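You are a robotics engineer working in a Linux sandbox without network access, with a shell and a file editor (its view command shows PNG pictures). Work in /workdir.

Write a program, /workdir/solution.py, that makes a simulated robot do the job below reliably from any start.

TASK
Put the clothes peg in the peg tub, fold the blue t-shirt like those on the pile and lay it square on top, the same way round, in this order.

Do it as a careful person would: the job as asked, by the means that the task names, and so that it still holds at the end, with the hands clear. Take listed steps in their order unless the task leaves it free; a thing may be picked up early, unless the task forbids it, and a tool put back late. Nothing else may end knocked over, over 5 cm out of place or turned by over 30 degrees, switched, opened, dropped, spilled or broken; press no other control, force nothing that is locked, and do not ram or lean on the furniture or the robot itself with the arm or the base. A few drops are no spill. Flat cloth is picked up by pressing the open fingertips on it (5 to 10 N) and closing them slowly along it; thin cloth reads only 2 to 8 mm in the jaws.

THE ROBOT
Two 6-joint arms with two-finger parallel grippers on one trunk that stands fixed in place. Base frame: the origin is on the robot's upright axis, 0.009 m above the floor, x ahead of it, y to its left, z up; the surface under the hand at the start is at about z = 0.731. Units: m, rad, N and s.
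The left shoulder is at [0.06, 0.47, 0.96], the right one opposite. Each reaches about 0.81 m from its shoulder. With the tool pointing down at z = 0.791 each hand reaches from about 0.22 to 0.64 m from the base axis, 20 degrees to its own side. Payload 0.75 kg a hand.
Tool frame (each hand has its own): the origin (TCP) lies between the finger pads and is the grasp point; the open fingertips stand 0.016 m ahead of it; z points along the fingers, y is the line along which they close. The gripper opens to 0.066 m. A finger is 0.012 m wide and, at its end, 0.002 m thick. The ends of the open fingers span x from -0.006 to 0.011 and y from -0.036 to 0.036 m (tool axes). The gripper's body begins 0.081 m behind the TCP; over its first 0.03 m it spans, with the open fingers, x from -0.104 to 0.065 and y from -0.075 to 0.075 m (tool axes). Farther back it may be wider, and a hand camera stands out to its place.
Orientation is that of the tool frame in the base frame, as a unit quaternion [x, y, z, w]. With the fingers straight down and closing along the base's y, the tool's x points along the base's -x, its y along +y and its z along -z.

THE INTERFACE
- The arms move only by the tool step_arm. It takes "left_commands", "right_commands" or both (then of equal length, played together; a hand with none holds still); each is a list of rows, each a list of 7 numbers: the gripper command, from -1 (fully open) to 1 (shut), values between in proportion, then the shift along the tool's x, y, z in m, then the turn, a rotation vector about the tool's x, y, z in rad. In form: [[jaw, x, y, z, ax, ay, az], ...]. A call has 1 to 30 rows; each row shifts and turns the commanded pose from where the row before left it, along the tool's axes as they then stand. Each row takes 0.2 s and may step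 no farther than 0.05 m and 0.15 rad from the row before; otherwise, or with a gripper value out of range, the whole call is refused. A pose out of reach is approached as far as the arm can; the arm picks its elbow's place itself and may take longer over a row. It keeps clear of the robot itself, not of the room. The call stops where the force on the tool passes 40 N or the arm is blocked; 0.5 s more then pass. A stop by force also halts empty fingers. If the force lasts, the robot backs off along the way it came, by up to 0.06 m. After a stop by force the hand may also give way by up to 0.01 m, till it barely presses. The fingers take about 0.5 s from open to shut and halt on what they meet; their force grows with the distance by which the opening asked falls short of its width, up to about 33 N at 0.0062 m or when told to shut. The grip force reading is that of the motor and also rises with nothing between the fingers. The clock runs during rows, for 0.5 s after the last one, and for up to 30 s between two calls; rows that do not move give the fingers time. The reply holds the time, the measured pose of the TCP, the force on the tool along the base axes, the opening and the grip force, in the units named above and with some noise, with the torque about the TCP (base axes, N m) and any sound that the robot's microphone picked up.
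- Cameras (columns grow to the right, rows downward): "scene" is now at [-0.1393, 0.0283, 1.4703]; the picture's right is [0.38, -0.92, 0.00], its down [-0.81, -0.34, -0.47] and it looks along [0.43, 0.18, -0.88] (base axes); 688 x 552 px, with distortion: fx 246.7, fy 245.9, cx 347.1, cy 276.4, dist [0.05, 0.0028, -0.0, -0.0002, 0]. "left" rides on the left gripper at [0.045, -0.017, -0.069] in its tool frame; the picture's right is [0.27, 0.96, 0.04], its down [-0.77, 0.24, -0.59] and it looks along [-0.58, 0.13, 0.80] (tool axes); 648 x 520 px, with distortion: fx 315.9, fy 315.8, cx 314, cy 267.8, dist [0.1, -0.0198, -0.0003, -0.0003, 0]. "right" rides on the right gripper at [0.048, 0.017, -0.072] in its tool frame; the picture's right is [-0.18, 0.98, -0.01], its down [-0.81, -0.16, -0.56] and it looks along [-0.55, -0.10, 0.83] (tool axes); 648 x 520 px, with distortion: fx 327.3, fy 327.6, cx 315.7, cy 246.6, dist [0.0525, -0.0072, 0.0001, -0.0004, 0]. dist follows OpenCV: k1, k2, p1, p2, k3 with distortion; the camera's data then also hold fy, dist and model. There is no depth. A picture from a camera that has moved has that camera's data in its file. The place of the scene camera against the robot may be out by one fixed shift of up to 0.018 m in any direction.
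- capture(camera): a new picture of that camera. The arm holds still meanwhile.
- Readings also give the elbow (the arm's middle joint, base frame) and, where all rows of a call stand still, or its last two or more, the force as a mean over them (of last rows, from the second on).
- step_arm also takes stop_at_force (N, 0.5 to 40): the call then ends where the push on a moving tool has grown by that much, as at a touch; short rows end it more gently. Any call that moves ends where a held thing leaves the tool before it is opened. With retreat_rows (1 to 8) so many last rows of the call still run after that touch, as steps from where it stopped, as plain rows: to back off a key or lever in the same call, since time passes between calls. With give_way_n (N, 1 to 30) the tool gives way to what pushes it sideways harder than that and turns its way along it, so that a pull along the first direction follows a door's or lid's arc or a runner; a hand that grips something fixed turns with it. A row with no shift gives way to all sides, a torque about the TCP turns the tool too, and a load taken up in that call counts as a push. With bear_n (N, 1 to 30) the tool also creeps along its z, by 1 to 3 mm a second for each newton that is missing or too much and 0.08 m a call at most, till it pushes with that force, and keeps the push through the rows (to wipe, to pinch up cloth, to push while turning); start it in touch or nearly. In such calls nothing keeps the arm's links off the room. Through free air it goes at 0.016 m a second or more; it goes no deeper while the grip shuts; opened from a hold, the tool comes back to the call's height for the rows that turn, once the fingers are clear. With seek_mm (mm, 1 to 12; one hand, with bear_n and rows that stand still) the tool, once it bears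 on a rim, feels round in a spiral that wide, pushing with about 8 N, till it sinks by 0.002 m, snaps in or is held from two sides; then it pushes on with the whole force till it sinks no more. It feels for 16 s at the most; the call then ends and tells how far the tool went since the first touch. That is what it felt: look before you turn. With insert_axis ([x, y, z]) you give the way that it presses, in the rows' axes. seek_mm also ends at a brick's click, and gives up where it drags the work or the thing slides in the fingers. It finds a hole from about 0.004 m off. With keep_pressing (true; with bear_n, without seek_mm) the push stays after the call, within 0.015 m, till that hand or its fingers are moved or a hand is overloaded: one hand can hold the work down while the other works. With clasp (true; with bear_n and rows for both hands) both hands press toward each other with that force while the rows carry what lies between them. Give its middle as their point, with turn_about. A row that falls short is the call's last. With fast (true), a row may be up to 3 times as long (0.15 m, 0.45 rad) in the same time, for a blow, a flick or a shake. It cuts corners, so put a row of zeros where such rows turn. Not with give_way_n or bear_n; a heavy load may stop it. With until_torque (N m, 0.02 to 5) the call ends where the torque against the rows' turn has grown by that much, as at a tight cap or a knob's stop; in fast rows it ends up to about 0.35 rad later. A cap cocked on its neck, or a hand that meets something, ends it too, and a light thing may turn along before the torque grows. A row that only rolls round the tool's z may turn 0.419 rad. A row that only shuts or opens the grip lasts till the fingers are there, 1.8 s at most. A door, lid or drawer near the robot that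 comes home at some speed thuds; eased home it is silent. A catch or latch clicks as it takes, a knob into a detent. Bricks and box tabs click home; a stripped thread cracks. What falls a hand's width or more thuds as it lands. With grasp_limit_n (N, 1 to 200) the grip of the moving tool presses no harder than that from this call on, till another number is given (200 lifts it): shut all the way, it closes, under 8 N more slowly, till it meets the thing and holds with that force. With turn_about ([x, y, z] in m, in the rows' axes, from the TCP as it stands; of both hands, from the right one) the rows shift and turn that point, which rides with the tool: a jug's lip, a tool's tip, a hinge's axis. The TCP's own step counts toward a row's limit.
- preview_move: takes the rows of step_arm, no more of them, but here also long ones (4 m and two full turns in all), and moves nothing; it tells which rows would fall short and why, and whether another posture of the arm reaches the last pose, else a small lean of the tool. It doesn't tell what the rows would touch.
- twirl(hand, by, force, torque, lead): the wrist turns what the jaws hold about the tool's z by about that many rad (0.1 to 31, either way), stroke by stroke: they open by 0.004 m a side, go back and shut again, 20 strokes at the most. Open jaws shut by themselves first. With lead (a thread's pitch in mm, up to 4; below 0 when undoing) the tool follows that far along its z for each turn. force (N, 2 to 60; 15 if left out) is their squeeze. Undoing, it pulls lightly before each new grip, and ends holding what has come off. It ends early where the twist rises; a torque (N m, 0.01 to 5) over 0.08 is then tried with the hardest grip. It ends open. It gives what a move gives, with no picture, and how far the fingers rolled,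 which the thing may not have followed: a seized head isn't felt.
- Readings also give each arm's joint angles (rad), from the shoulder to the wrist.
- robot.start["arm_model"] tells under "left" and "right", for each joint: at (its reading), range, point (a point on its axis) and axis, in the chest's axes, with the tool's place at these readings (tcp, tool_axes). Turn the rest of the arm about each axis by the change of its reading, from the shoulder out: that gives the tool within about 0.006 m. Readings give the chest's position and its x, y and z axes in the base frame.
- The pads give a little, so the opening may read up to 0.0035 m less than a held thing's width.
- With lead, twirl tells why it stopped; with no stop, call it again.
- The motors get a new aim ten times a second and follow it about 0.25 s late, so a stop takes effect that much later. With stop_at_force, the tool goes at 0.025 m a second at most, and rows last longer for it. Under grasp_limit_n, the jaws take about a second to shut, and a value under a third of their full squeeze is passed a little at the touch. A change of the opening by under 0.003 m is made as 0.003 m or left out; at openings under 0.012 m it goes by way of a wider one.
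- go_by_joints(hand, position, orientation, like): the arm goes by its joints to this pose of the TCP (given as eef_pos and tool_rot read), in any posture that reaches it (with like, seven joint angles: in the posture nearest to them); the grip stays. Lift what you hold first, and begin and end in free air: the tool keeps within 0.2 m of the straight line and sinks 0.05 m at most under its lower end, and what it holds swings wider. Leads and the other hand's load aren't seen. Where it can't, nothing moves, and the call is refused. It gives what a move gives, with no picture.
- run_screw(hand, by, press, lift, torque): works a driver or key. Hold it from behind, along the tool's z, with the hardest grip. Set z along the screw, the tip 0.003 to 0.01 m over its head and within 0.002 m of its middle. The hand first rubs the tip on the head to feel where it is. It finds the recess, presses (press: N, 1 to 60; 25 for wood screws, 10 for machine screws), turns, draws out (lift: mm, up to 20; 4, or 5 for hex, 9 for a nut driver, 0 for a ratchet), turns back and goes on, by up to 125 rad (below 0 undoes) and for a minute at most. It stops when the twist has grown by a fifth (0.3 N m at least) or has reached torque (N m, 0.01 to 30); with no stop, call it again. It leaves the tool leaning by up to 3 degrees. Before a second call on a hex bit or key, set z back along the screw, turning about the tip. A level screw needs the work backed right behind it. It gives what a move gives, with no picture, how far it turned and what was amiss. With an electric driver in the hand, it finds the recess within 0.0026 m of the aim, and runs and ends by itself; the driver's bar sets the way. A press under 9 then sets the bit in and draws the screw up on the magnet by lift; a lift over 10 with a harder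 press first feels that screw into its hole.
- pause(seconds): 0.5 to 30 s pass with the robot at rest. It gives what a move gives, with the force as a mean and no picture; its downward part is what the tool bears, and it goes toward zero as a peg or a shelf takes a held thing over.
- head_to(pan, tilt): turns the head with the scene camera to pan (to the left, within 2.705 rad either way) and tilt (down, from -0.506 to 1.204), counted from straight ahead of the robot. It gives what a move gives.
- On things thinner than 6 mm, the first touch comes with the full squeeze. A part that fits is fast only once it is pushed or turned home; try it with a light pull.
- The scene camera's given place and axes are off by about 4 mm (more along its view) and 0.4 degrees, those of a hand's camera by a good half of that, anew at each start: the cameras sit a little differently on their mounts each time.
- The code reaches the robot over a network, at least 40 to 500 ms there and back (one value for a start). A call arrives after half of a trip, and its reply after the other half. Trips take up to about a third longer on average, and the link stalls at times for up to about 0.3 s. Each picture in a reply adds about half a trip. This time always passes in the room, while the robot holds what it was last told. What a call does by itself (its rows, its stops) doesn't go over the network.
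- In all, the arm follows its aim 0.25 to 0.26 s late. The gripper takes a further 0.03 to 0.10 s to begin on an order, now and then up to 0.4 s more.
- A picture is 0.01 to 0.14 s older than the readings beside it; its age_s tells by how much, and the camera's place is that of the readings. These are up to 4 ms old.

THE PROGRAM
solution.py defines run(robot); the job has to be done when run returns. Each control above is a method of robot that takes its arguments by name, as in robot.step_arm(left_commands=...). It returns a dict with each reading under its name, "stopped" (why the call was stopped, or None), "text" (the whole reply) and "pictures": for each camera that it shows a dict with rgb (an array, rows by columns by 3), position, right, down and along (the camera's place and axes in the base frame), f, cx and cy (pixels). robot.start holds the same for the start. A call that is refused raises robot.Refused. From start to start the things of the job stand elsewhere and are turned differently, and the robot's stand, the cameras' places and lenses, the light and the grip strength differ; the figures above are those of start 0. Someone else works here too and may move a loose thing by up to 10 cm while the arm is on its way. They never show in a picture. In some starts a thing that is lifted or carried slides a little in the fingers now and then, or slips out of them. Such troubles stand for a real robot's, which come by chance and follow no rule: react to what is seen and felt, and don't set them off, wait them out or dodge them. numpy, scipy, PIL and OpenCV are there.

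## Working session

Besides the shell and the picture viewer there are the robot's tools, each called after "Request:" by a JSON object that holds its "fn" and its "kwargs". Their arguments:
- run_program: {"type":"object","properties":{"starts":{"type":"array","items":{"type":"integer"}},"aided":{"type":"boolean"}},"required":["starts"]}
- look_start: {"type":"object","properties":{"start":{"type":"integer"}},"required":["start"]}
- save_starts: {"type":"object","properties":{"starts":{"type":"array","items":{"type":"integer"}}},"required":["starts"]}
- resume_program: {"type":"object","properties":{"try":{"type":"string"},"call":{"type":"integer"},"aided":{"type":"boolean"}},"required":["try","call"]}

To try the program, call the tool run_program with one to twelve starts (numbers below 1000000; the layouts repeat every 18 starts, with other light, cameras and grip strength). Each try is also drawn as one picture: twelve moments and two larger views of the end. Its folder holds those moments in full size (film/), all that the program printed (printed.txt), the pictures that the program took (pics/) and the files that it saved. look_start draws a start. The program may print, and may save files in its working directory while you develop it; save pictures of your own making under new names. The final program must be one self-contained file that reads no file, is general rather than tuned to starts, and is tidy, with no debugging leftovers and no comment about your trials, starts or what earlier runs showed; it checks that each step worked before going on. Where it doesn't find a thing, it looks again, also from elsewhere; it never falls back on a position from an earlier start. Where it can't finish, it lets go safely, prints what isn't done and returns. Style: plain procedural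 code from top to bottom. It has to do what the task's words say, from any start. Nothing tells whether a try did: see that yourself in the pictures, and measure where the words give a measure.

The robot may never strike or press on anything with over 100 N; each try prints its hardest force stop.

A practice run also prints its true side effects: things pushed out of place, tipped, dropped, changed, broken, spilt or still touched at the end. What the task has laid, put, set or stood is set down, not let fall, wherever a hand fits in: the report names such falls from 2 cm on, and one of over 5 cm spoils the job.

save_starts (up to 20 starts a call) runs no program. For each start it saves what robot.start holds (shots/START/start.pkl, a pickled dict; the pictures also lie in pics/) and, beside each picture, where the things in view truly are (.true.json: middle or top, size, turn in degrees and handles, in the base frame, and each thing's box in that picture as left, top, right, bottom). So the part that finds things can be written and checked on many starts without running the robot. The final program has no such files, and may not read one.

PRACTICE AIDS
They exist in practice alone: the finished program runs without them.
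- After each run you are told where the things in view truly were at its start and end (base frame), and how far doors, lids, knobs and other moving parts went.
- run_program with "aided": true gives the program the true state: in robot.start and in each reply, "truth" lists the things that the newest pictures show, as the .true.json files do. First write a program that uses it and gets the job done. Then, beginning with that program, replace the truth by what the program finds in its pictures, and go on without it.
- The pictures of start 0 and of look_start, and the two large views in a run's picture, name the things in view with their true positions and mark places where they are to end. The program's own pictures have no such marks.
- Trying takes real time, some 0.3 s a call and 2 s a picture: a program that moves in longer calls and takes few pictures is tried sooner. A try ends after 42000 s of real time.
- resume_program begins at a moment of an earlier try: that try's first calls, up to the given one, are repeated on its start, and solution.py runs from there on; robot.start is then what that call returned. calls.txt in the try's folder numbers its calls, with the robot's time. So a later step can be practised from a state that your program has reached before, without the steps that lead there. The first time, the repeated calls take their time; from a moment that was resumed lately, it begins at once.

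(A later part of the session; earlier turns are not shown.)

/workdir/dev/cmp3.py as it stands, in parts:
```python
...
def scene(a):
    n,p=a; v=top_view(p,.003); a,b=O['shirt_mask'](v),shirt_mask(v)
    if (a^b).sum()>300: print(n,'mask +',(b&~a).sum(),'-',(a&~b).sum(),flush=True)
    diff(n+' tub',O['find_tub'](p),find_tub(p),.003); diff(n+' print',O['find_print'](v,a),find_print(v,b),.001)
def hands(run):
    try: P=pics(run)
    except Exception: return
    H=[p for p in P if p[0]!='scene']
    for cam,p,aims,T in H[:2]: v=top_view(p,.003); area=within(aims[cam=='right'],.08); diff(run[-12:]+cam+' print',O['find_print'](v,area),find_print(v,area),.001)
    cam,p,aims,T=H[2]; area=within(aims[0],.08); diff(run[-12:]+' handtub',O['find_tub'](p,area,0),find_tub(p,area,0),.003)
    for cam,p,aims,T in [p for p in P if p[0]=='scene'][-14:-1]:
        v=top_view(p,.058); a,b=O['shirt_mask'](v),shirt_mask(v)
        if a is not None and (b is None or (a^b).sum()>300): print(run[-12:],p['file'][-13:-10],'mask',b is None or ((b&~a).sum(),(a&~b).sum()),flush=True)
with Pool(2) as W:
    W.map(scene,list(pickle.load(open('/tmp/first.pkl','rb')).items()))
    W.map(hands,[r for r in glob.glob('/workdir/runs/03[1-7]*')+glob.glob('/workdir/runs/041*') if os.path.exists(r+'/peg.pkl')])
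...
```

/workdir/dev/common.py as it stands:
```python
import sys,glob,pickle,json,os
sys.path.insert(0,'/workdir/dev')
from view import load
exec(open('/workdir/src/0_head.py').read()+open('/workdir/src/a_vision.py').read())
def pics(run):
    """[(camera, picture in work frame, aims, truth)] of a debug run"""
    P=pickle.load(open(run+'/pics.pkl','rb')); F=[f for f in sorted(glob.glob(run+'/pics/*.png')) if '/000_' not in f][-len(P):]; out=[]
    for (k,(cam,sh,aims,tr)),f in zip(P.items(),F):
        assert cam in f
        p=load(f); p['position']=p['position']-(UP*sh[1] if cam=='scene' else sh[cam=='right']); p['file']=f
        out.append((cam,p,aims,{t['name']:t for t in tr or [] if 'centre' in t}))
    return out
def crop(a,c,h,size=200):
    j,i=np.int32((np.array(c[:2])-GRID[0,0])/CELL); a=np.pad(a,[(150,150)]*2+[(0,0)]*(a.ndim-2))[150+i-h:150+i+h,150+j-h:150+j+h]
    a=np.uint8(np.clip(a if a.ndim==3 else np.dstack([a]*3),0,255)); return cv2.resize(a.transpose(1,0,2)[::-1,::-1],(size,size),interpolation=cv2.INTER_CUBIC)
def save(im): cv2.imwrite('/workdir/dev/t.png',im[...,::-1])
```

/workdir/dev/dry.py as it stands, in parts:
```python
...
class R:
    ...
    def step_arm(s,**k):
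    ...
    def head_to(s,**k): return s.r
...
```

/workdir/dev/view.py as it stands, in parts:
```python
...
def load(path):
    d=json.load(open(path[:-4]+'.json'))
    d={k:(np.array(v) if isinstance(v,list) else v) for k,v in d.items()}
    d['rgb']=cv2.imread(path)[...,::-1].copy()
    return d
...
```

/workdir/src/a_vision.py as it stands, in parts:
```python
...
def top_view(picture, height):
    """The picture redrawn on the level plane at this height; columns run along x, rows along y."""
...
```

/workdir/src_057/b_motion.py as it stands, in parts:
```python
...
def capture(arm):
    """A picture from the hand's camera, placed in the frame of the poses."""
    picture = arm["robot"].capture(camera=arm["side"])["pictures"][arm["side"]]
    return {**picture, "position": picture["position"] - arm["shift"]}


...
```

Request:
{"fn": "resume_program", "kwargs": {"try": "057_start482", "call": 149}}

```text
start 482: the program ran to its end; ended at 218 s after 5 calls; force stops 0; side effects: tee pile was pushed out of place; child tee is still touched; picture: runs/058_start482/film.png
truly, at the start (base frame, m): clothes peg middle [0.481, -0.272, 0.752], turned -9.0 degrees; peg tub top [0.555, 0.27, 0.747], turned -105.0 degrees; blue t-shirt middle [0.423, -0.048, 0.747], its own corners (two of the hem, then the upper outer ends) [[0.635, -0.234, 0.745], [0.67, 0.098, 0.745], [0.299, 0.167, 0.745], [0.28, -0.279, 0.746]], the middle of its top edge [0.228, -0.018, 0.745], 98% lying open; folded yellow t-shirt middle [0.315, -0.41, 0.775], turned -106.0 degrees; folded white t-shirt middle [0.313, -0.411, 0.753], turned -108.0 degrees; oil bottle middle [0.366, 0.331, 0.798], turned -41.0 degrees; shaker cap middle [0.289, 0.361, 0.753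], turned -102.0 degrees
truly, at the end (base frame, m): blue t-shirt middle [0.413, 0.137, 0.75], its own corners (two of the hem, then the upper outer ends) [[0.246, 0.226, 0.745], [0.562, 0.224, 0.767], [0.588, 0.18, 0.744], [0.24, 0.174, 0.744]], the middle of its top edge [0.421, 0.256, 0.745], 53% lying open; oil bottle middle [0.366, 0.331, 0.798], turned -41.0 degrees; folded yellow t-shirt middle [0.384, -0.093, 0.775], turned -95.0 degrees; shaker cap middle [0.289, 0.361, 0.753], turned -102.0 degrees; peg tub middle [0.556, 0.27, 0.763], turned -105.0 degrees; shaker cap middle [0.314, 0.466, 0.753], turned -110.0 degrees; vinegar bottle middle [0.528, 0.374, 0.798], turned -111.0 degrees; pepper shaker middle [0.299, 0.522, 0.771], turned -139.0 degrees; cruet stand middle [0.435, 0.504, 0.816], turned -96.0 degrees; salt shaker middle [0.328, 0.596, 0.771], turned -103.0 degrees
```

Request:
{"fn": "resume_program", "kwargs": {"try": "057_start482", "call": 153}}

```text
start 482: the program ran to its end; ended at 227 s after 5 calls; force stops 0; side effects: tee pile was pushed out of place; child tee is still touched; picture: runs/059_start482/film.png
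truly, at the start (base frame, m): clothes peg middle [0.481, -0.272, 0.752], turned -9.0 degrees; peg tub top [0.555, 0.27, 0.747], turned -105.0 degrees; blue t-shirt middle [0.423, -0.048, 0.747], its own corners (two of the hem, then the upper outer ends) [[0.635, -0.234, 0.745], [0.67, 0.098, 0.745], [0.299, 0.167, 0.745], [0.28, -0.279, 0.746]], the middle of its top edge [0.228, -0.018, 0.745], 98% lying open; folded yellow t-shirt middle [0.315, -0.41, 0.775], turned -106.0 degrees; folded white t-shirt middle [0.313, -0.411, 0.753], turned -108.0 degrees; oil bottle middle [0.366, 0.331, 0.798], turned -41.0 degrees; shaker cap middle [0.289, 0.361, 0.753], turned -102.0 degrees
truly, at the end (base frame, m): blue t-shirt middle [0.404, 0.142, 0.755], its own corners (two of the hem, then the upper outer ends) [[0.278, 0.227, 0.745], [0.54, 0.229, 0.766], [0.576, 0.185, 0.744], [0.253, 0.178, 0.744]], the middle of its top edge [0.39, 0.255, 0.745], 48% lying open; oil bottle middle [0.366, 0.331, 0.798], turned -41.0 degrees; folded yellow t-shirt middle [0.384, -0.094, 0.775], turned -95.0 degrees; shaker cap middle [0.289, 0.361, 0.753], turned -102.0 degrees; peg tub middle [0.556, 0.27, 0.763], turned -105.0 degrees; vinegar bottle middle [0.528, 0.374, 0.798], turned -111.0 degrees; pepper shaker middle [0.299, 0.522, 0.771], turned -139.0 degrees; cruet stand middle [0.435, 0.504, 0.816], turned -96.0 degrees; salt shaker middle [0.328, 0.596, 0.771], turned -103.0 degrees
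```

Request:
{"fn": "resume_program", "kwargs": {"try": "057_start482", "call": 170}}

```text
start 482: the program ran to its end; ended at 240 s after 5 calls; force stops 0; side effects: tee pile was pushed out of place; tee pile is still touched; child tee is still touched; picture: runs/060_start482/film.png
truly, at the start (base frame, m): clothes peg middle [0.481, -0.272, 0.752], turned -9.0 degrees; peg tub top [0.555, 0.27, 0.747], turned -105.0 degrees; blue t-shirt middle [0.423, -0.048, 0.747], its own corners (two of the hem, then the upper outer ends) [[0.635, -0.234, 0.745], [0.67, 0.098, 0.745], [0.299, 0.167, 0.745], [0.28, -0.279, 0.746]], the middle of its top edge [0.228, -0.018, 0.745], 98% lying open; folded yellow t-shirt middle [0.315, -0.41, 0.775], turned -106.0 degrees; folded white t-shirt middle [0.313, -0.411, 0.753], turned -108.0 degrees; oil bottle middle [0.366, 0.331, 0.798], turned -41.0 degrees; shaker cap middle [0.289, 0.361, 0.753], turned -102.0 degrees
truly, at the end (base frame, m): blue t-shirt middle [0.404, 0.142, 0.754], its own corners (two of the hem, then the upper outer ends) [[0.278, 0.227, 0.745], [0.54, 0.229, 0.766], [0.576, 0.185, 0.744], [0.253, 0.179, 0.744]], the middle of its top edge [0.389, 0.255, 0.745], 48% lying open; oil bottle middle [0.366, 0.331, 0.798], turned -41.0 degrees; folded yellow t-shirt middle [0.384, -0.097, 0.775], turned -95.0 degrees; shaker cap middle [0.289, 0.361, 0.753], turned -102.0 degrees; peg tub middle [0.556, 0.27, 0.763], turned -105.0 degrees; vinegar bottle middle [0.528, 0.374, 0.798], turned -111.0 degrees; pepper shaker middle [0.299, 0.522, 0.771], turned -139.0 degrees; cruet stand middle [0.435, 0.504, 0.816], turned -96.0 degrees; salt shaker middle [0.328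, 0.596, 0.771], turned -103.0 degrees
```

```bash
cd /workdir && python3 - <<'EOF'
exec(open('/workdir/dev/common.py').read())
import ast
row=[]
for r in ('058','059','060'):
    run=glob.glob('/workdir/runs/'+r+'*')[0]
    for l in open(run+'/log.txt'):
        h,d=l.split(' ',1); p,q,f,m,w=ast.literal_eval(d); R=Rotation.from_quat(q); print(r,h[0],np.int32(1000*(p+R.apply([0,0,.016]))),'roll %.1f'%np.degrees(np.arcsin(R.apply([0,1,0])[2])),'F',f,'M',m,w)
    row.append(crop(top_view(load(sorted(glob.glob(run+'/pics/*scene.png'))[-2]),.76),(.36,.06),110,260))
    if r!='060': row.append(cv2.resize(load(sorted(glob.glob(run+'/pics/*right.png'))[-1])['rgb'][:,64:584],(260,260),interpolation=cv2.INTER_AREA))
save(np.hstack(row))
EOF
sed -i 's/    cam,p,aims,T=H\[2\];/    if len(H)<3: return\n&/; s/^    W.map(scene/    if len(sys.argv)>1: W.map(scene/' dev/cmp3.py; timeout 570 python3 dev/cmp3.py all 2>&1 | tail -20 | cut -c1-120
```

```text
058 l [317 202 745] roll -1.8 F [-0.2, 0.8, 11.2] M [0.07, 0.0, 0.04] 0.0594
058 r [320  41 743] roll 0.8 F [-2.8, -3.6, 11.2] M [-0.04, -0.17, -0.03] 0.0594
059 l [315 200 767] roll -1.9 F [0.3, -0.6, -2.3] M [-0.02, -0.06, 0.0] 0.0072
059 r [325  43 764] roll -0.0 F [2.0, 1.4, -1.7] M [0.0, -0.01, 0.01] 0.0595
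060 l [315 200 767] roll -1.9 F [0.3, -0.6, -2.3] M [-0.02, -0.01, 0.02] 0.0072
060 r [320  33 742] roll 0.6 F [-5.9, -10.9, 15.5] M [-0.22, -0.4, -0.3] 0.0588
472 mask + 0 - 17343
032_start373 166 mask (np.int64(0), np.int64(4829))
041_start429 269 mask (np.int64(1806), np.int64(0))
done
```

View /workdir/dev/t.png

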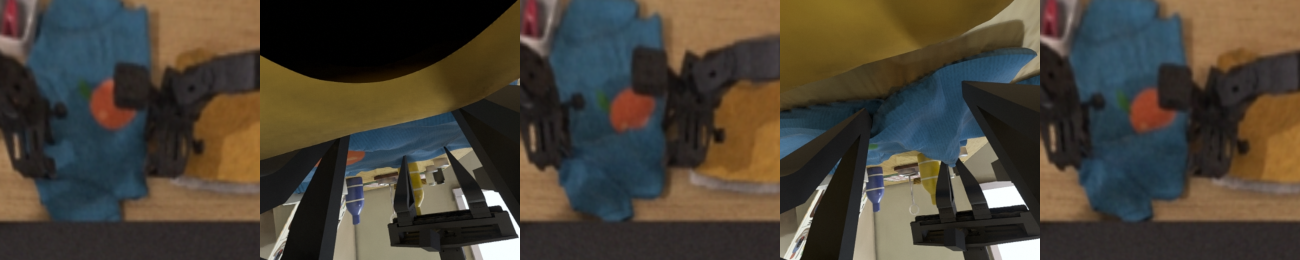

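```bash
cd /workdir
cat > solution.py <<'EOF'
def run(robot):
    for jaw in (1, -0.82):
        s = robot.step_arm(right_commands=[[jaw, 0, 0, 0, 0, 0, 0]])
        print(s['time_s'], s['stopped'], [s['right_' + k] for k in ('eef_pos', 'ft_force', 'gripper_width')])
    robot.head_to(pan=2.5, tilt=0)
    robot.capture(camera='scene')
EOF
```

```text
(no output)
```

Request:
{"fn": "resume_program", "kwargs": {"try": "057_start482", "call": 170}}

```text
start 482: the program ran to its end; ended at 242 s after 4 calls; force stops 1, the hardest at 46 N; side effects: tee pile was pushed out of place; child tee is still touched; picture: runs/061_start482/film.png
truly, at the start (base frame, m): clothes peg middle [0.481, -0.272, 0.752], turned -9.0 degrees; peg tub top [0.555, 0.27, 0.747], turned -105.0 degrees; blue t-shirt middle [0.423, -0.048, 0.747], its own corners (two of the hem, then the upper outer ends) [[0.635, -0.234, 0.745], [0.67, 0.098, 0.745], [0.299, 0.167, 0.745], [0.28, -0.279, 0.746]], the middle of its top edge [0.228, -0.018, 0.745], 98% lying open; folded yellow t-shirt middle [0.315, -0.41, 0.775], turned -106.0 degrees; folded white t-shirt middle [0.313, -0.411, 0.753], turned -108.0 degrees; oil bottle middle [0.366, 0.331, 0.798], turned -41.0 degrees; shaker cap middle [0.289, 0.361, 0.753], turned -102.0 degrees
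truly, at the end (base frame, m): blue t-shirt middle [0.403, 0.143, 0.754], its own corners (two of the hem, then the upper outer ends) [[0.278, 0.228, 0.745], [0.54, 0.229, 0.766], [0.575, 0.185, 0.744], [0.254, 0.18, 0.744]], the middle of its top edge [0.39, 0.255, 0.745], 48% lying open; oil bottle middle [0.366, 0.331, 0.798], turned -41.0 degrees; folded yellow t-shirt middle [0.384, -0.097, 0.775], turned -95.0 degrees; shaker cap middle [0.289, 0.361, 0.753], turned -102.0 degrees; peg tub middle [0.556, 0.27, 0.763], turned -105.0 degrees; vinegar bottle middle [0.528, 0.374, 0.798], turned -111.0 degrees; pepper shaker middle [0.299, 0.522, 0.771], turned -139.0 degrees; cruet stand middle [0.435, 0.504, 0.816], turned -96.0 degrees; salt shaker middle [0.328, 0.596, 0.771], turned -103.0 degrees
238.2 None [[0.322, 0.027, 0.7564], [-2.2, -7.1, 12.8], 0.0]
239.2 stopped in row 1 (right hand): the force on the tool passed its limit at 46 N (the readings are from after the stop); the commanded pose is now the measured one [[0.3081, 0.0299, 0.7567], [-1.7, 1.0, 2.3], 0.0478]
```

Request:
{"fn": "resume_program", "kwargs": {"try": "057_start482", "call": 149}}

```text
start 482: the program ran to its end; ended at 224 s after 4 calls; force stops 0; side effects: tee pile was pushed out of place; tee pile is still touched; child tee is still touched; picture: runs/062_start482/film.png
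truly, at the start (base frame, m): clothes peg middle [0.481, -0.272, 0.752], turned -9.0 degrees; peg tub top [0.555, 0.27, 0.747], turned -105.0 degrees; blue t-shirt middle [0.423, -0.048, 0.747], its own corners (two of the hem, then the upper outer ends) [[0.635, -0.234, 0.745], [0.67, 0.098, 0.745], [0.299, 0.167, 0.745], [0.28, -0.279, 0.746]], the middle of its top edge [0.228, -0.018, 0.745], 98% lying open; folded yellow t-shirt middle [0.315, -0.41, 0.775], turned -106.0 degrees; folded white t-shirt middle [0.313, -0.411, 0.753], turned -108.0 degrees; oil bottle middle [0.366, 0.331, 0.798], turned -41.0 degrees; shaker cap middle [0.289, 0.361, 0.753], turned -102.0 degrees
truly, at the end (base frame, m): blue t-shirt middle [0.412, 0.136, 0.75], its own corners (two of the hem, then the upper outer ends) [[0.246, 0.226, 0.745], [0.563, 0.224, 0.762], [0.588, 0.176, 0.744], [0.24, 0.173, 0.744]], the middle of its top edge [0.42, 0.256, 0.745], 53% lying open; oil bottle middle [0.366, 0.331, 0.798], turned -41.0 degrees; folded yellow t-shirt middle [0.384, -0.094, 0.774], turned -95.0 degrees; shaker cap middle [0.289, 0.361, 0.753], turned -102.0 degrees; peg tub middle [0.556, 0.27, 0.763], turned -105.0 degrees; shaker cap middle [0.314, 0.466, 0.753], turned -110.0 degrees; vinegar bottle middle [0.528, 0.374, 0.798], turned -111.0 degrees; pepper shaker middle [0.299, 0.522, 0.771], turned -139.0 degrees; cruet stand middle [0.435, 0.504, 0.816], turned -96.0 degrees; salt shaker middle [0.328, 0.596, 0.771], turned -103.0 degrees
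220.2 None [[0.3243, 0.0338, 0.7562], [-2.4, -2.6, 11.7], 0.0046]
221.3 None [[0.3382, 0.0297, 0.7566], [3.6, -0.7, 6.6], 0.0595]
```

```bash
cd /workdir && ls && wc -l src/* && cat src/0_head.py
```

```text
dev
final_039.py
final_042.py
final_057.py
pics
runs
shots
solution.py
src
src_035
src_037
src_039
src_041
src_057
src_planB
start0
   88 src/0_head.py
  251 src/a_vision.py
  237 src/b_motion.py
  177 src/c_peg.py
  293 src/d_fold.py
   71 src/z_debug.py
 1117 total
"""Puts the clothes peg in its tub, folds the blue t-shirt and lays it on the pile."""

import contextlib
import re

import cv2
import numpy as np
from scipy import ndimage, optimize
from scipy.spatial.transform import Rotation

RED, GREEN, BLUE = 0, 1, 2
UP = np.array([0.0, 0.0, 1.0])

CELL = 0.002
GRID = np.stack(np.meshgrid(np.arange(0.10, 0.90, CELL), np.arange(-0.70, 0.70, CELL)), axis=-1)
WORK_AREA = (GRID[..., 0] > 0.22) & (GRID[..., 0] < 0.80) & (np.abs(GRID[..., 1]) < 0.54)

# Left halves of the things' outlines, as (along, across) in metres.
TUB_OUTLINE = np.array([[-0.0545, 0], [-0.0545, 0.04], [-0.049, 0.0455], [0.049, 0.0455], [0.0545, 0.04], [0.0545, 0]])
PILE_OUTLINE = np.array([[-0.109, 0], [-0.105, 0.07], [-0.095, 0.084], [0.088, 0.09], [0.1, 0.065], [0.11, 0.05],
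                         [0.097, 0.028], [0.093, 0]])
SHIRT_OUTLINE = np.array([[0, 0], [0, 0.166], [0.265, 0.166], [0.25, 0.203], [0.34, 0.26], [0.405, 0.15],
                          [0.44, 0.072], [0.455, 0.057], [0.435, 0]])
HALVED_OUTLINE = np.array([[0.211, 0], [0.211, 0.16], [0.25, 0.166], [0.265, 0.2], [0.31, 0.21], [0.36, 0.166],
                           [0.41, 0.164], [0.41, 0.135], *SHIRT_OUTLINE[-3:]])
# The dark lines on the pile's top shirt: round its sides and fold, and round its collar.
PILE_CREASES = (((0.08, 0.089), (-0.097, 0.086), (-0.11, 0.075), (-0.116, 0), (-0.111, -0.07), (-0.095, -0.087),
                 (0.08, -0.092)),
                ((0.094, 0.058), (0.062, 0.04), (0.05, 0.022), (0.046, 0.002), (0.05, -0.018), (0.062, -0.033),
                 (0.094, -0.052), (0.085, -0.022), (0.083, 0.002), (0.085, 0.028), (0.094, 0.058)))
PILE_SIZE = np.array([0.229, 0.189])
TUB_HEIGHT, PILE_HEIGHT, PACKET_HEIGHT, CLOTH = 0.04, 0.041, 0.058, 0.003
ROUGH_TABLE_HEIGHT = 0.74

UPPER_ARM, FOREARM, HAND, FINGERTIP = 0.3058, 0.3, 0.2157, 0.016
MOST_STRETCH, MOST_SHOULDER_PITCH = 0.591, 1.378
JOINT_FRICTION = np.array([0.004, 0.010, 0.010])
FINGERS_DOWN = Rotation.from_quat([0, 1, 0, 0])
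WIDE, EMPTY = 0.066, 0.0008
HEAD_POSE = {"pan": 0.0, "tilt": 0.95}

PEG_GRIP_HEIGHT, PEG_REACH = 0.005, 0.66
SHARED_SPOT = np.array([0.4, 0.0])

PILE_WORK_SPOT = {"middle": np.array([0.385, -0.13]), "heading": 3, "play": 0.015}
WORK_REACH, STAND_CLEARANCE = 0.78, 0.183
PUSH_HEIGHT, PUSH_LEAN, PUSH_REACH, LONGEST_PUSH = 0.008, 17, 0.665, 0.12
PUSH_CURVE, PUSH_DRIFT, PILE_SIDE_NORMAL = 100, 0.035, 88

HALF_FOLD, HALVED_EDGE, HALF_FOLD_GRIP = 0.205, 0.215, 0.14
ROOM_BESIDE_PILE = ((0.09, 0.13), (-0.07, 0.143))
# The held fold's way down: how far left of its last place, and how high.
HALF_FOLD_PATH = ((0.225, 0.29), (0.225, 0.235), (0.19, 0.19), (0.14, 0.175), (0.08, 0.13), (0.03, 0.07), (0, 0.02))
SIDE_FOLD_GRIPS = ((0.388, 0.093), (0.231, 0.093))
SIDE_FOLD_FORCE, SEVERAL_LAYERS, TAUT_LAG = 13, 0.004, 0.013
PINCH_LEANS, CARRY_LEANS = (-5, 28), (0, 26)
# The held fold's way over the pile: along it, to its left and above it, then in degrees the fold's turn, its slope
# and the tilt of the hands.
SIDE_FOLD_PATH = ((0.001, 0.072, 0.37, 5, 0, 0),
                  (0.001, 0.06, 0.315, 5, 0, 0),
                  (0.005, -0.033, 0.222, 7, 4, 0),
                  (0.008, -0.115, 0.173, 10, 11, 0),
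                  (0.001, -0.041, 0.141, 7, 8, 0),
                  (-0.007, 0.025, 0.078, 4, 4, 8),
                  (-0.007, 0.064, 0.026, 3, 0, 24))
# The opened fingers then brush the thick fold outward and press it down.
BRUSH_PATH = ((-0.007, 0.084, 0.028, 3, 0, 12), (-0.007, 0.1, 0.023, 3, 0, 0), (-0.007, 0.1, 0.011, 3, 0, 0))
COLLAR_EDGE, COLLAR_PLAY = 0.109, 0.012
PAT_SPOTS, PAT_HEIGHT = ((-0.085, -0.045), (-0.085, 0.05)), 0.055


def direction(heading):
    return np.array([np.cos(np.radians(heading)), np.sin(np.radians(heading))])


def heading_of(vector):
    return np.degrees(np.arctan2(vector[1], vector[0]))


def turned(points, heading):
    cos, sin = direction(heading)
    return np.asarray(points) @ np.array([[cos, sin], [-sin, cos]])


def mirrored(half_outline):
    return np.vstack([half_outline, half_outline[::-1] * [1, -1]])
```

```bash
cd /workdir && cat src/d_fold.py
```

```text
# ---------------------------------------------------------------- the pile

def pile_arc(pile, goal):
    """The turn and the leftward length of the gentle arc on which the pile, going sideways, ends most like the goal."""
    way = goal["middle"] - pile["middle"]
    turns = np.linspace(-1, 1, 41) * PUSH_CURVE * np.linalg.norm(way)
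    misses = way @ direction(pile["heading"] + turns / 2) - PUSH_DRIFT * np.linalg.norm(way)
    turn = turns[np.argmin(np.hypot(misses / goal["play"], (pile["heading"] + turns - goal["heading"]) / 7))]
    return turn, way @ direction(pile["heading"] + turn / 2 + 90)


def along_arc(pile, turn, length):
    return {"middle": pile["middle"] + length * direction(pile["heading"] + turn / 2 + 90),
            "heading": pile["heading"] + turn}


def on_pile(pile, points):
    """Table places of points given from the pile's middle: toward the collar, and to the left of that."""
    return pile["middle"] + turned(points, pile["heading"])


def push_path(pile, turn, length, gap):
    """Poses of two fingers against the pile's side, this far from its middle, while it goes along an arc."""
    side = np.sign(length)
    contact = (0.01 * np.radians(turn) / length, -side * gap)
    places = [along_arc(pile, share * turn, share * length) for share in np.linspace(0, 1, 10)]
    return np.array([pose(on_pile(place, contact), PUSH_HEIGHT, place["heading"] + side * PILE_SIDE_NORMAL, PUSH_LEAN)
                     for place in places])


def push(arm, path, over_table):
    """Comes down beside the pile and follows the path as far as the hand reaches; gives its last pose on it."""
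    forward = np.array([*direction(path[0, 3]), 0, 0, 0, 0])
    path = path - [0, 0, 0, arm["twist"], 0, 0]
    begin = path[0] - 0.036 * forward
    move([arm], [raised(begin, 0.16), raised(begin, 0.02)], opening=WIDE)
    if over_table:
        press([arm], 5)
        arm["floor"] = np.clip(fingertips(arm)[2] - 0.002, -0.008, 0.008)
        path[:, 4:] += (arm["aim"] - begin)[4:]
        rise([arm], 0.03)
    path = raised(path, arm["floor"])
    reach = max(PUSH_REACH, np.linalg.norm(from_shoulder(arm, path[0])) + 0.025)
    way_in = [path[0] - 0.036 * forward, path[0] - 0.02 * forward]
    for way in (way_in, [aim for aim in path if np.linalg.norm(from_shoulder(arm, aim)) < reach]):
        trim(arm)
        if not move([arm], way, step=0.015, stop_at_force=25):
            arm["floor"] += 0.003
            break
    show("push", [arm], "floor", mm(path[0, 2] - PUSH_HEIGHT), "turn %.0f" % (arm["aim"][3] - path[0, 3]))  #DBG
    peek(DBG["arms"]); capture(arm)  #DBG
    end = arm["aim"]
    move([arm], [raised(end - 0.03 * forward, height) for height in (0.006, 0.14)])
    park([arm])
    return end


def slide_pile(arms, finder, goal):
    """Slides the pile sideways to the goal in short pushes, looking after each; gives where it then lies."""
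    left, right = arms
    pile, gap = seek(arms, "pile", finder), 0.096
    clear_of_edge = pile["middle"][1] + 0.04
    for _ in range(10):
        turn, length = pile_arc(pile, goal)
        piles(pile)  #DBG
        if goal["leeway"][0] < -length < goal["leeway"][1]:
            return pile
        pushes = np.ceil(abs(length) / LONGEST_PUSH)
        path = push_path(pile, turn / pushes, length / pushes, gap)
        beyond_right = length < 0 and not reachable(right, path[0] + [0, 0.02, 0, 0, 0, 0])
        arm = left if beyond_right and np.linalg.norm(from_shoulder(left, path[0])) < PUSH_REACH + 0.008 else right
        end = push(arm, path, length < 0 or pile["middle"][1] > clear_of_edge)
        before, pile = pile, seek(arms, "pile", finder)
        if np.linalg.norm(pile["middle"] - before["middle"]) > 0.03:
            # The pile's side lines up with the fingers, which shows how far the hand is turned from its reading.
            twist = pile["heading"] + np.sign(length) * PILE_SIDE_NORMAL - end[3]
            arm["twist"] += 0.8 * (np.clip(twist, -12, 12) - arm["twist"])
            gap += 0.7 * (np.clip((pile["middle"] - end[:2]) @ direction(end[3] + twist), 0.075, 0.12) - gap)
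    raise RuntimeError("the pile could not be slid to its place")


def home_spot(right, pile):
    """The pile's own place, a little farther out if a shirt on it would touch the robot's stand there."""
    nearest = on_pile(pile, [(-0.125, 0.085), (-0.125, -0.085)])[:, 0].min() + right["shift"][0]
    middle = pile["middle"] + [np.clip(STAND_CLEARANCE - nearest, 0, 0.02), 0]
    return {"middle": middle, "heading": pile["heading"], "play": 0.007, "leeway": (-0.025, 0.015)}


def work_spot(left, pile):
    """The nearest place for the pile in which the left hand reaches beyond its right edge."""
    spot = along_arc(pile, *pile_arc(pile, PILE_WORK_SPOT))
    while np.linalg.norm(from_shoulder(left, on_pile(spot, (0.06, -0.12)))) > WORK_REACH and spot["middle"][1] < 0:
        spot = along_arc(spot, 0, 0.005)
    return {**PILE_WORK_SPOT, **spot, "leeway": (-0.015, 0.1)}


# ---------------------------------------------------------------- the shirt

def pinch(arms, aims, opening, force, thickness):
    """Presses the open fingertips on the cloth and closes them, again where they get less than this thickness."""
    move(arms, [[raised(aim, height) for aim in aims] for height in (0.09, 0.03)], opening=opening)
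    hands = arms
    for enough in (thickness, thickness, EMPTY, EMPTY):
        press(hands, force)
        set_jaws(hands, 0)
        show("close", hands)  #DBG
        peek(arms)  #DBG
        for arm in hands:
            if reading(arm, "gripper_width") <= enough:
                # Opening under the same press spreads the gathered cloth out again.
                set_jaws([arm], opening)
            arm["push"] = 0
        move(hands, [raised(arm["aim"], 0.022) for arm in hands], step=0.01)
        show("raise", hands)  #DBG
        hands = [arm for arm in hands if not holds(arm)]
        if not hands:
            return
        force += 1.5
        set_jaws(hands, opening)
    raise RuntimeError("the cloth could not be pinched up")


def carry(arms, path, step=0.035):
    """Takes the held cloth along a path; tells whether both hands still have it."""
    move(arms, path, step=step)
    show("carry", arms)  #DBG
    return all(holds(arm) for arm in arms)


def hands_on_line(middle, half, height, heading, leans=(0, 0)):
    """Poses of the left and the right hand at the ends of a line, closing across it."""
    ends = (middle + side * half * direction(heading) for side in (1, -1))
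    return np.array([pose(end, height, heading, lean) for end, lean in zip(ends, leans)])


def withdraw(arms, spread):
    apart = spread * direction(arms[0]["aim"][3])
    move(arms, [arm["aim"] + [*(arm["sign"] * apart), 0.08, 0, 0, 0] for arm in arms], step=0.025)
    park(arms)


def fold_in_half(arms, shirt, from_hem, edge):
    """Lifts the shirt by its middle and lays it down with the collar half on top and pointing to the left."""
    middle, heading, half = on_shirt(shirt, (from_hem, 0)), shirt["heading"] - 90, HALF_FOLD_GRIP
    move(arms, hands_on_line(middle, half + 0.03, 0.18, heading))
    pinch(arms, hands_on_line(middle, half, 0, heading), 0.045, 9, EMPTY)
    half += 0.002
    way_up = [hands_on_line(middle, half, 0.29, heading), hands_on_line(edge + [0, 0.1], half, 0.3, 20)]
    way_down = [hands_on_line(edge + [0, back], half, height, 0) for back, height in HALF_FOLD_PATH]
    if not (carry(arms, way_up + way_down[:1]) and carry(arms, way_down[1:], 0.025)):
        return False
    set_jaws(arms, 0.03)
    withdraw(arms, 0)
    return True


def over_pile(pile, half, along, across, height, turn, slope, tilt):
    level, climb = half * direction(slope)
    heading = pile["heading"] + turn
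    poses = hands_on_line(on_pile(pile, (along, across)), level, PILE_HEIGHT + height, heading, CARRY_LEANS)
    poses[:, 4:] += tilt * direction(heading - 90)
    return [raised(poses[0], -climb), raised(poses[1], climb)]


def carry_over_pile(arms, pile, line, path):
    """Takes the held fold line along a path, keeping it taut; tells whether both hands still have it."""
    for place in path:
        half = line["half"] + line["stretch"]
        if not carry(arms, over_pile(pile, half, *place), 0.025):
            return False
        # A taut fold line holds the soft arms back a little.
        lag = 2 * half - np.linalg.norm(fingertips(arms[0]) - fingertips(arms[1]))
        log("lag", mm(line["stretch"]), mm(lag))  #DBG
        line["stretch"] = np.clip(line["stretch"] + 0.35 * (TAUT_LAG - lag), -0.005, 0.022)
    return True


def collar_shortfall(picture, pile):
    """How far the collar edge of the shirt, which the hands still hold, falls short of the pile's."""
    mask = shirt_mask(top_view(picture, PACKET_HEIGHT))
    lines = np.stack(np.meshgrid(np.arange(-0.04, 0.04, CELL), np.linspace(-0.07, 0.03, 11)), axis=-1)
    covered = 0 if mask is None else sample(mask, on_pile(pile, lines + [COLLAR_EDGE, 0])).mean()
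    return 0.04 - 0.08 * covered if covered else 0


def fold_sides_onto_pile(arms, shirt, pile):
    """Hangs the halved shirt from a side's fold line and lays it to and fro on the pile, so both sides end below."""
    at_shoulder, at_fold = on_shirt(shirt, SIDE_FOLD_GRIPS)
    middle, heading = (at_shoulder + at_fold) / 2, heading_of(at_shoulder - at_fold)
    half = np.linalg.norm(at_shoulder - at_fold) / 2
    move(arms, hands_on_line(middle, half + 0.05, 0.18, heading, PINCH_LEANS))
    pinch(arms, hands_on_line(middle, half, 0, heading, PINCH_LEANS), 0.06, SIDE_FOLD_FORCE, SEVERAL_LAYERS)
    way_up = [hands_on_line(middle, half, 0.06, heading, PINCH_LEANS),
              hands_on_line(middle + [0.04, -0.01], half, 0.26, heading, CARRY_LEANS),
              hands_on_line(middle + [0.07, -0.04], half, 0.41, 65, CARRY_LEANS)]
    line = {"half": half, "stretch": 0.006}
    if not (carry(arms, way_up) and carry_over_pile(arms, pile, line, SIDE_FOLD_PATH)):
        return False
    shortfall = collar_shortfall(look(arms), pile)
    log("shortfall", mm(shortfall))  #DBG
    if abs(shortfall) > COLLAR_PLAY:
        back_up, down_again = SIDE_FOLD_PATH[-2::-1], np.add(SIDE_FOLD_PATH, [0.8 * shortfall, 0, 0, 0, 0, 0])
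        if not carry_over_pile(arms, pile, line, [*back_up, *down_again]):
            return False
    set_jaws(arms, 0.03)
    move(arms, [over_pile(pile, half + line["stretch"], *place) for place in BRUSH_PATH], step=0.012)
    withdraw(arms, 0.02)
    return True


def make_fold(arms, outline, heading, fold, *target):
    """Makes a fold in the shirt, which has to lie with this outline and about this heading; again if it slips."""
    def finder(picture):
        shirt = find_shirt(picture, outline)
        return shirt if shirt and shirt["match"] > 0.3 and abs(shirt["heading"] - heading) < 40 else None

    for _ in range(3):
        shirt = seek(arms, "smoothly lying t-shirt", finder)
        log("shirt" if heading > 100 else "halved", on_shirt(shirt, (0.435, 0)), *(round(shirt[k], 2) for k in ("heading", "scale", "match")), target, [a["shift"] for a in arms])  #DBG
        if fold(arms, shirt, *target):
            return
        log("    ! slipped")  #DBG
        set_down(arms)
    raise RuntimeError("the t-shirt kept slipping out of the fingers")


def pat_down(arm, pile):
    """Flattens the thick near fold of the laid shirt with the open fingertips."""
    for spot in on_pile(pile, PAT_SPOTS):
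        aim = pose(spot, PAT_HEIGHT, pile["heading"])
        move([arm], raised(aim, 0.08), opening=0.045)
        descend(arm, aim)
        show("pat", [arm])  #DBG
        rise([arm], 0.08)
    park([arm])


def packet_misfit(packet, pile):
    """By how much the folded shirt's worst edge misses the pile's."""
    edges = np.percentile(turned(GRID[packet] - pile["middle"], -pile["heading"]), [0.3, 99.7], axis=0)
    log("edges", mm(edges))  #DBG
    return np.abs(np.abs(edges) - PILE_SIZE / 2).max()


def fold_shirt_onto_pile(arms):
    """Only the right hand reaches the pile's place, so the pile is slid between the hands for the last fold."""
    pile = seek(arms, "pile", find_pile)
    spot, home = work_spot(arms[0], pile), home_spot(arms[1], pile)
    edge = np.array([0.4, on_pile(spot, ROOM_BESIDE_PILE)[:, 1].max()])
    make_fold(arms, SHIRT_OUTLINE, 180, fold_in_half, HALF_FOLD, edge)
    for _ in range(2):
        if not shoulder_is_pleated(look(arms)):
            break
        make_fold(arms, HALVED_OUTLINE, 90, fold_in_half, HALVED_EDGE, edge)
    try:
        pile = slide_pile(arms, find_pile, spot)
        mark(arms, "half", (home, pile))  #DBG
        make_fold(arms, HALVED_OUTLINE, 90, fold_sides_onto_pile, pile)
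    except RuntimeError:
        set_down(arms)
        slide_pile(arms, find_pile, home)
        raise
    verdict(arms, 'loose')  #DBG
    pat_down(arms[1], pile)
    verdict(arms, 'laid')  #DBG
    mark(arms, "laid", (home, pile))  #DBG
    packet = seek(arms, "folded t-shirt", find_packet)
    side_views(arms, pile)  #DBG
    slide_pile(arms, lambda picture: find_covered_pile(picture, pile, packet), home)
    verdict(arms, 'end')  #DBG
    if packet_misfit(packet, pile) > 0.025:
        raise RuntimeError("the folded t-shirt does not lie square on the pile")


def run(robot):
    arms = [new_arm(robot, "left"), new_arm(robot, "right")]
    to_do = ["putting the peg in the tub", "folding the t-shirt neatly onto the pile"]
    try:
        robot.head_to(**HEAD_POSE)
        park(arms)
        for arm in arms[::-1]:
            calibrate(arm, arms)
            park([arm])
        put_peg_in_tub(arms)
        to_do.pop(0)
        mark(arms, "peg", None)  #DBG
        fold_shirt_onto_pile(arms)
    except (RuntimeError, robot.Refused) as trouble:
        print(f"Not done: {' and '.join(to_do)} ({trouble}).")
        log("FAILED", trouble)  #DBG
        with contextlib.suppress(RuntimeError, robot.Refused):
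            set_down(arms)
```

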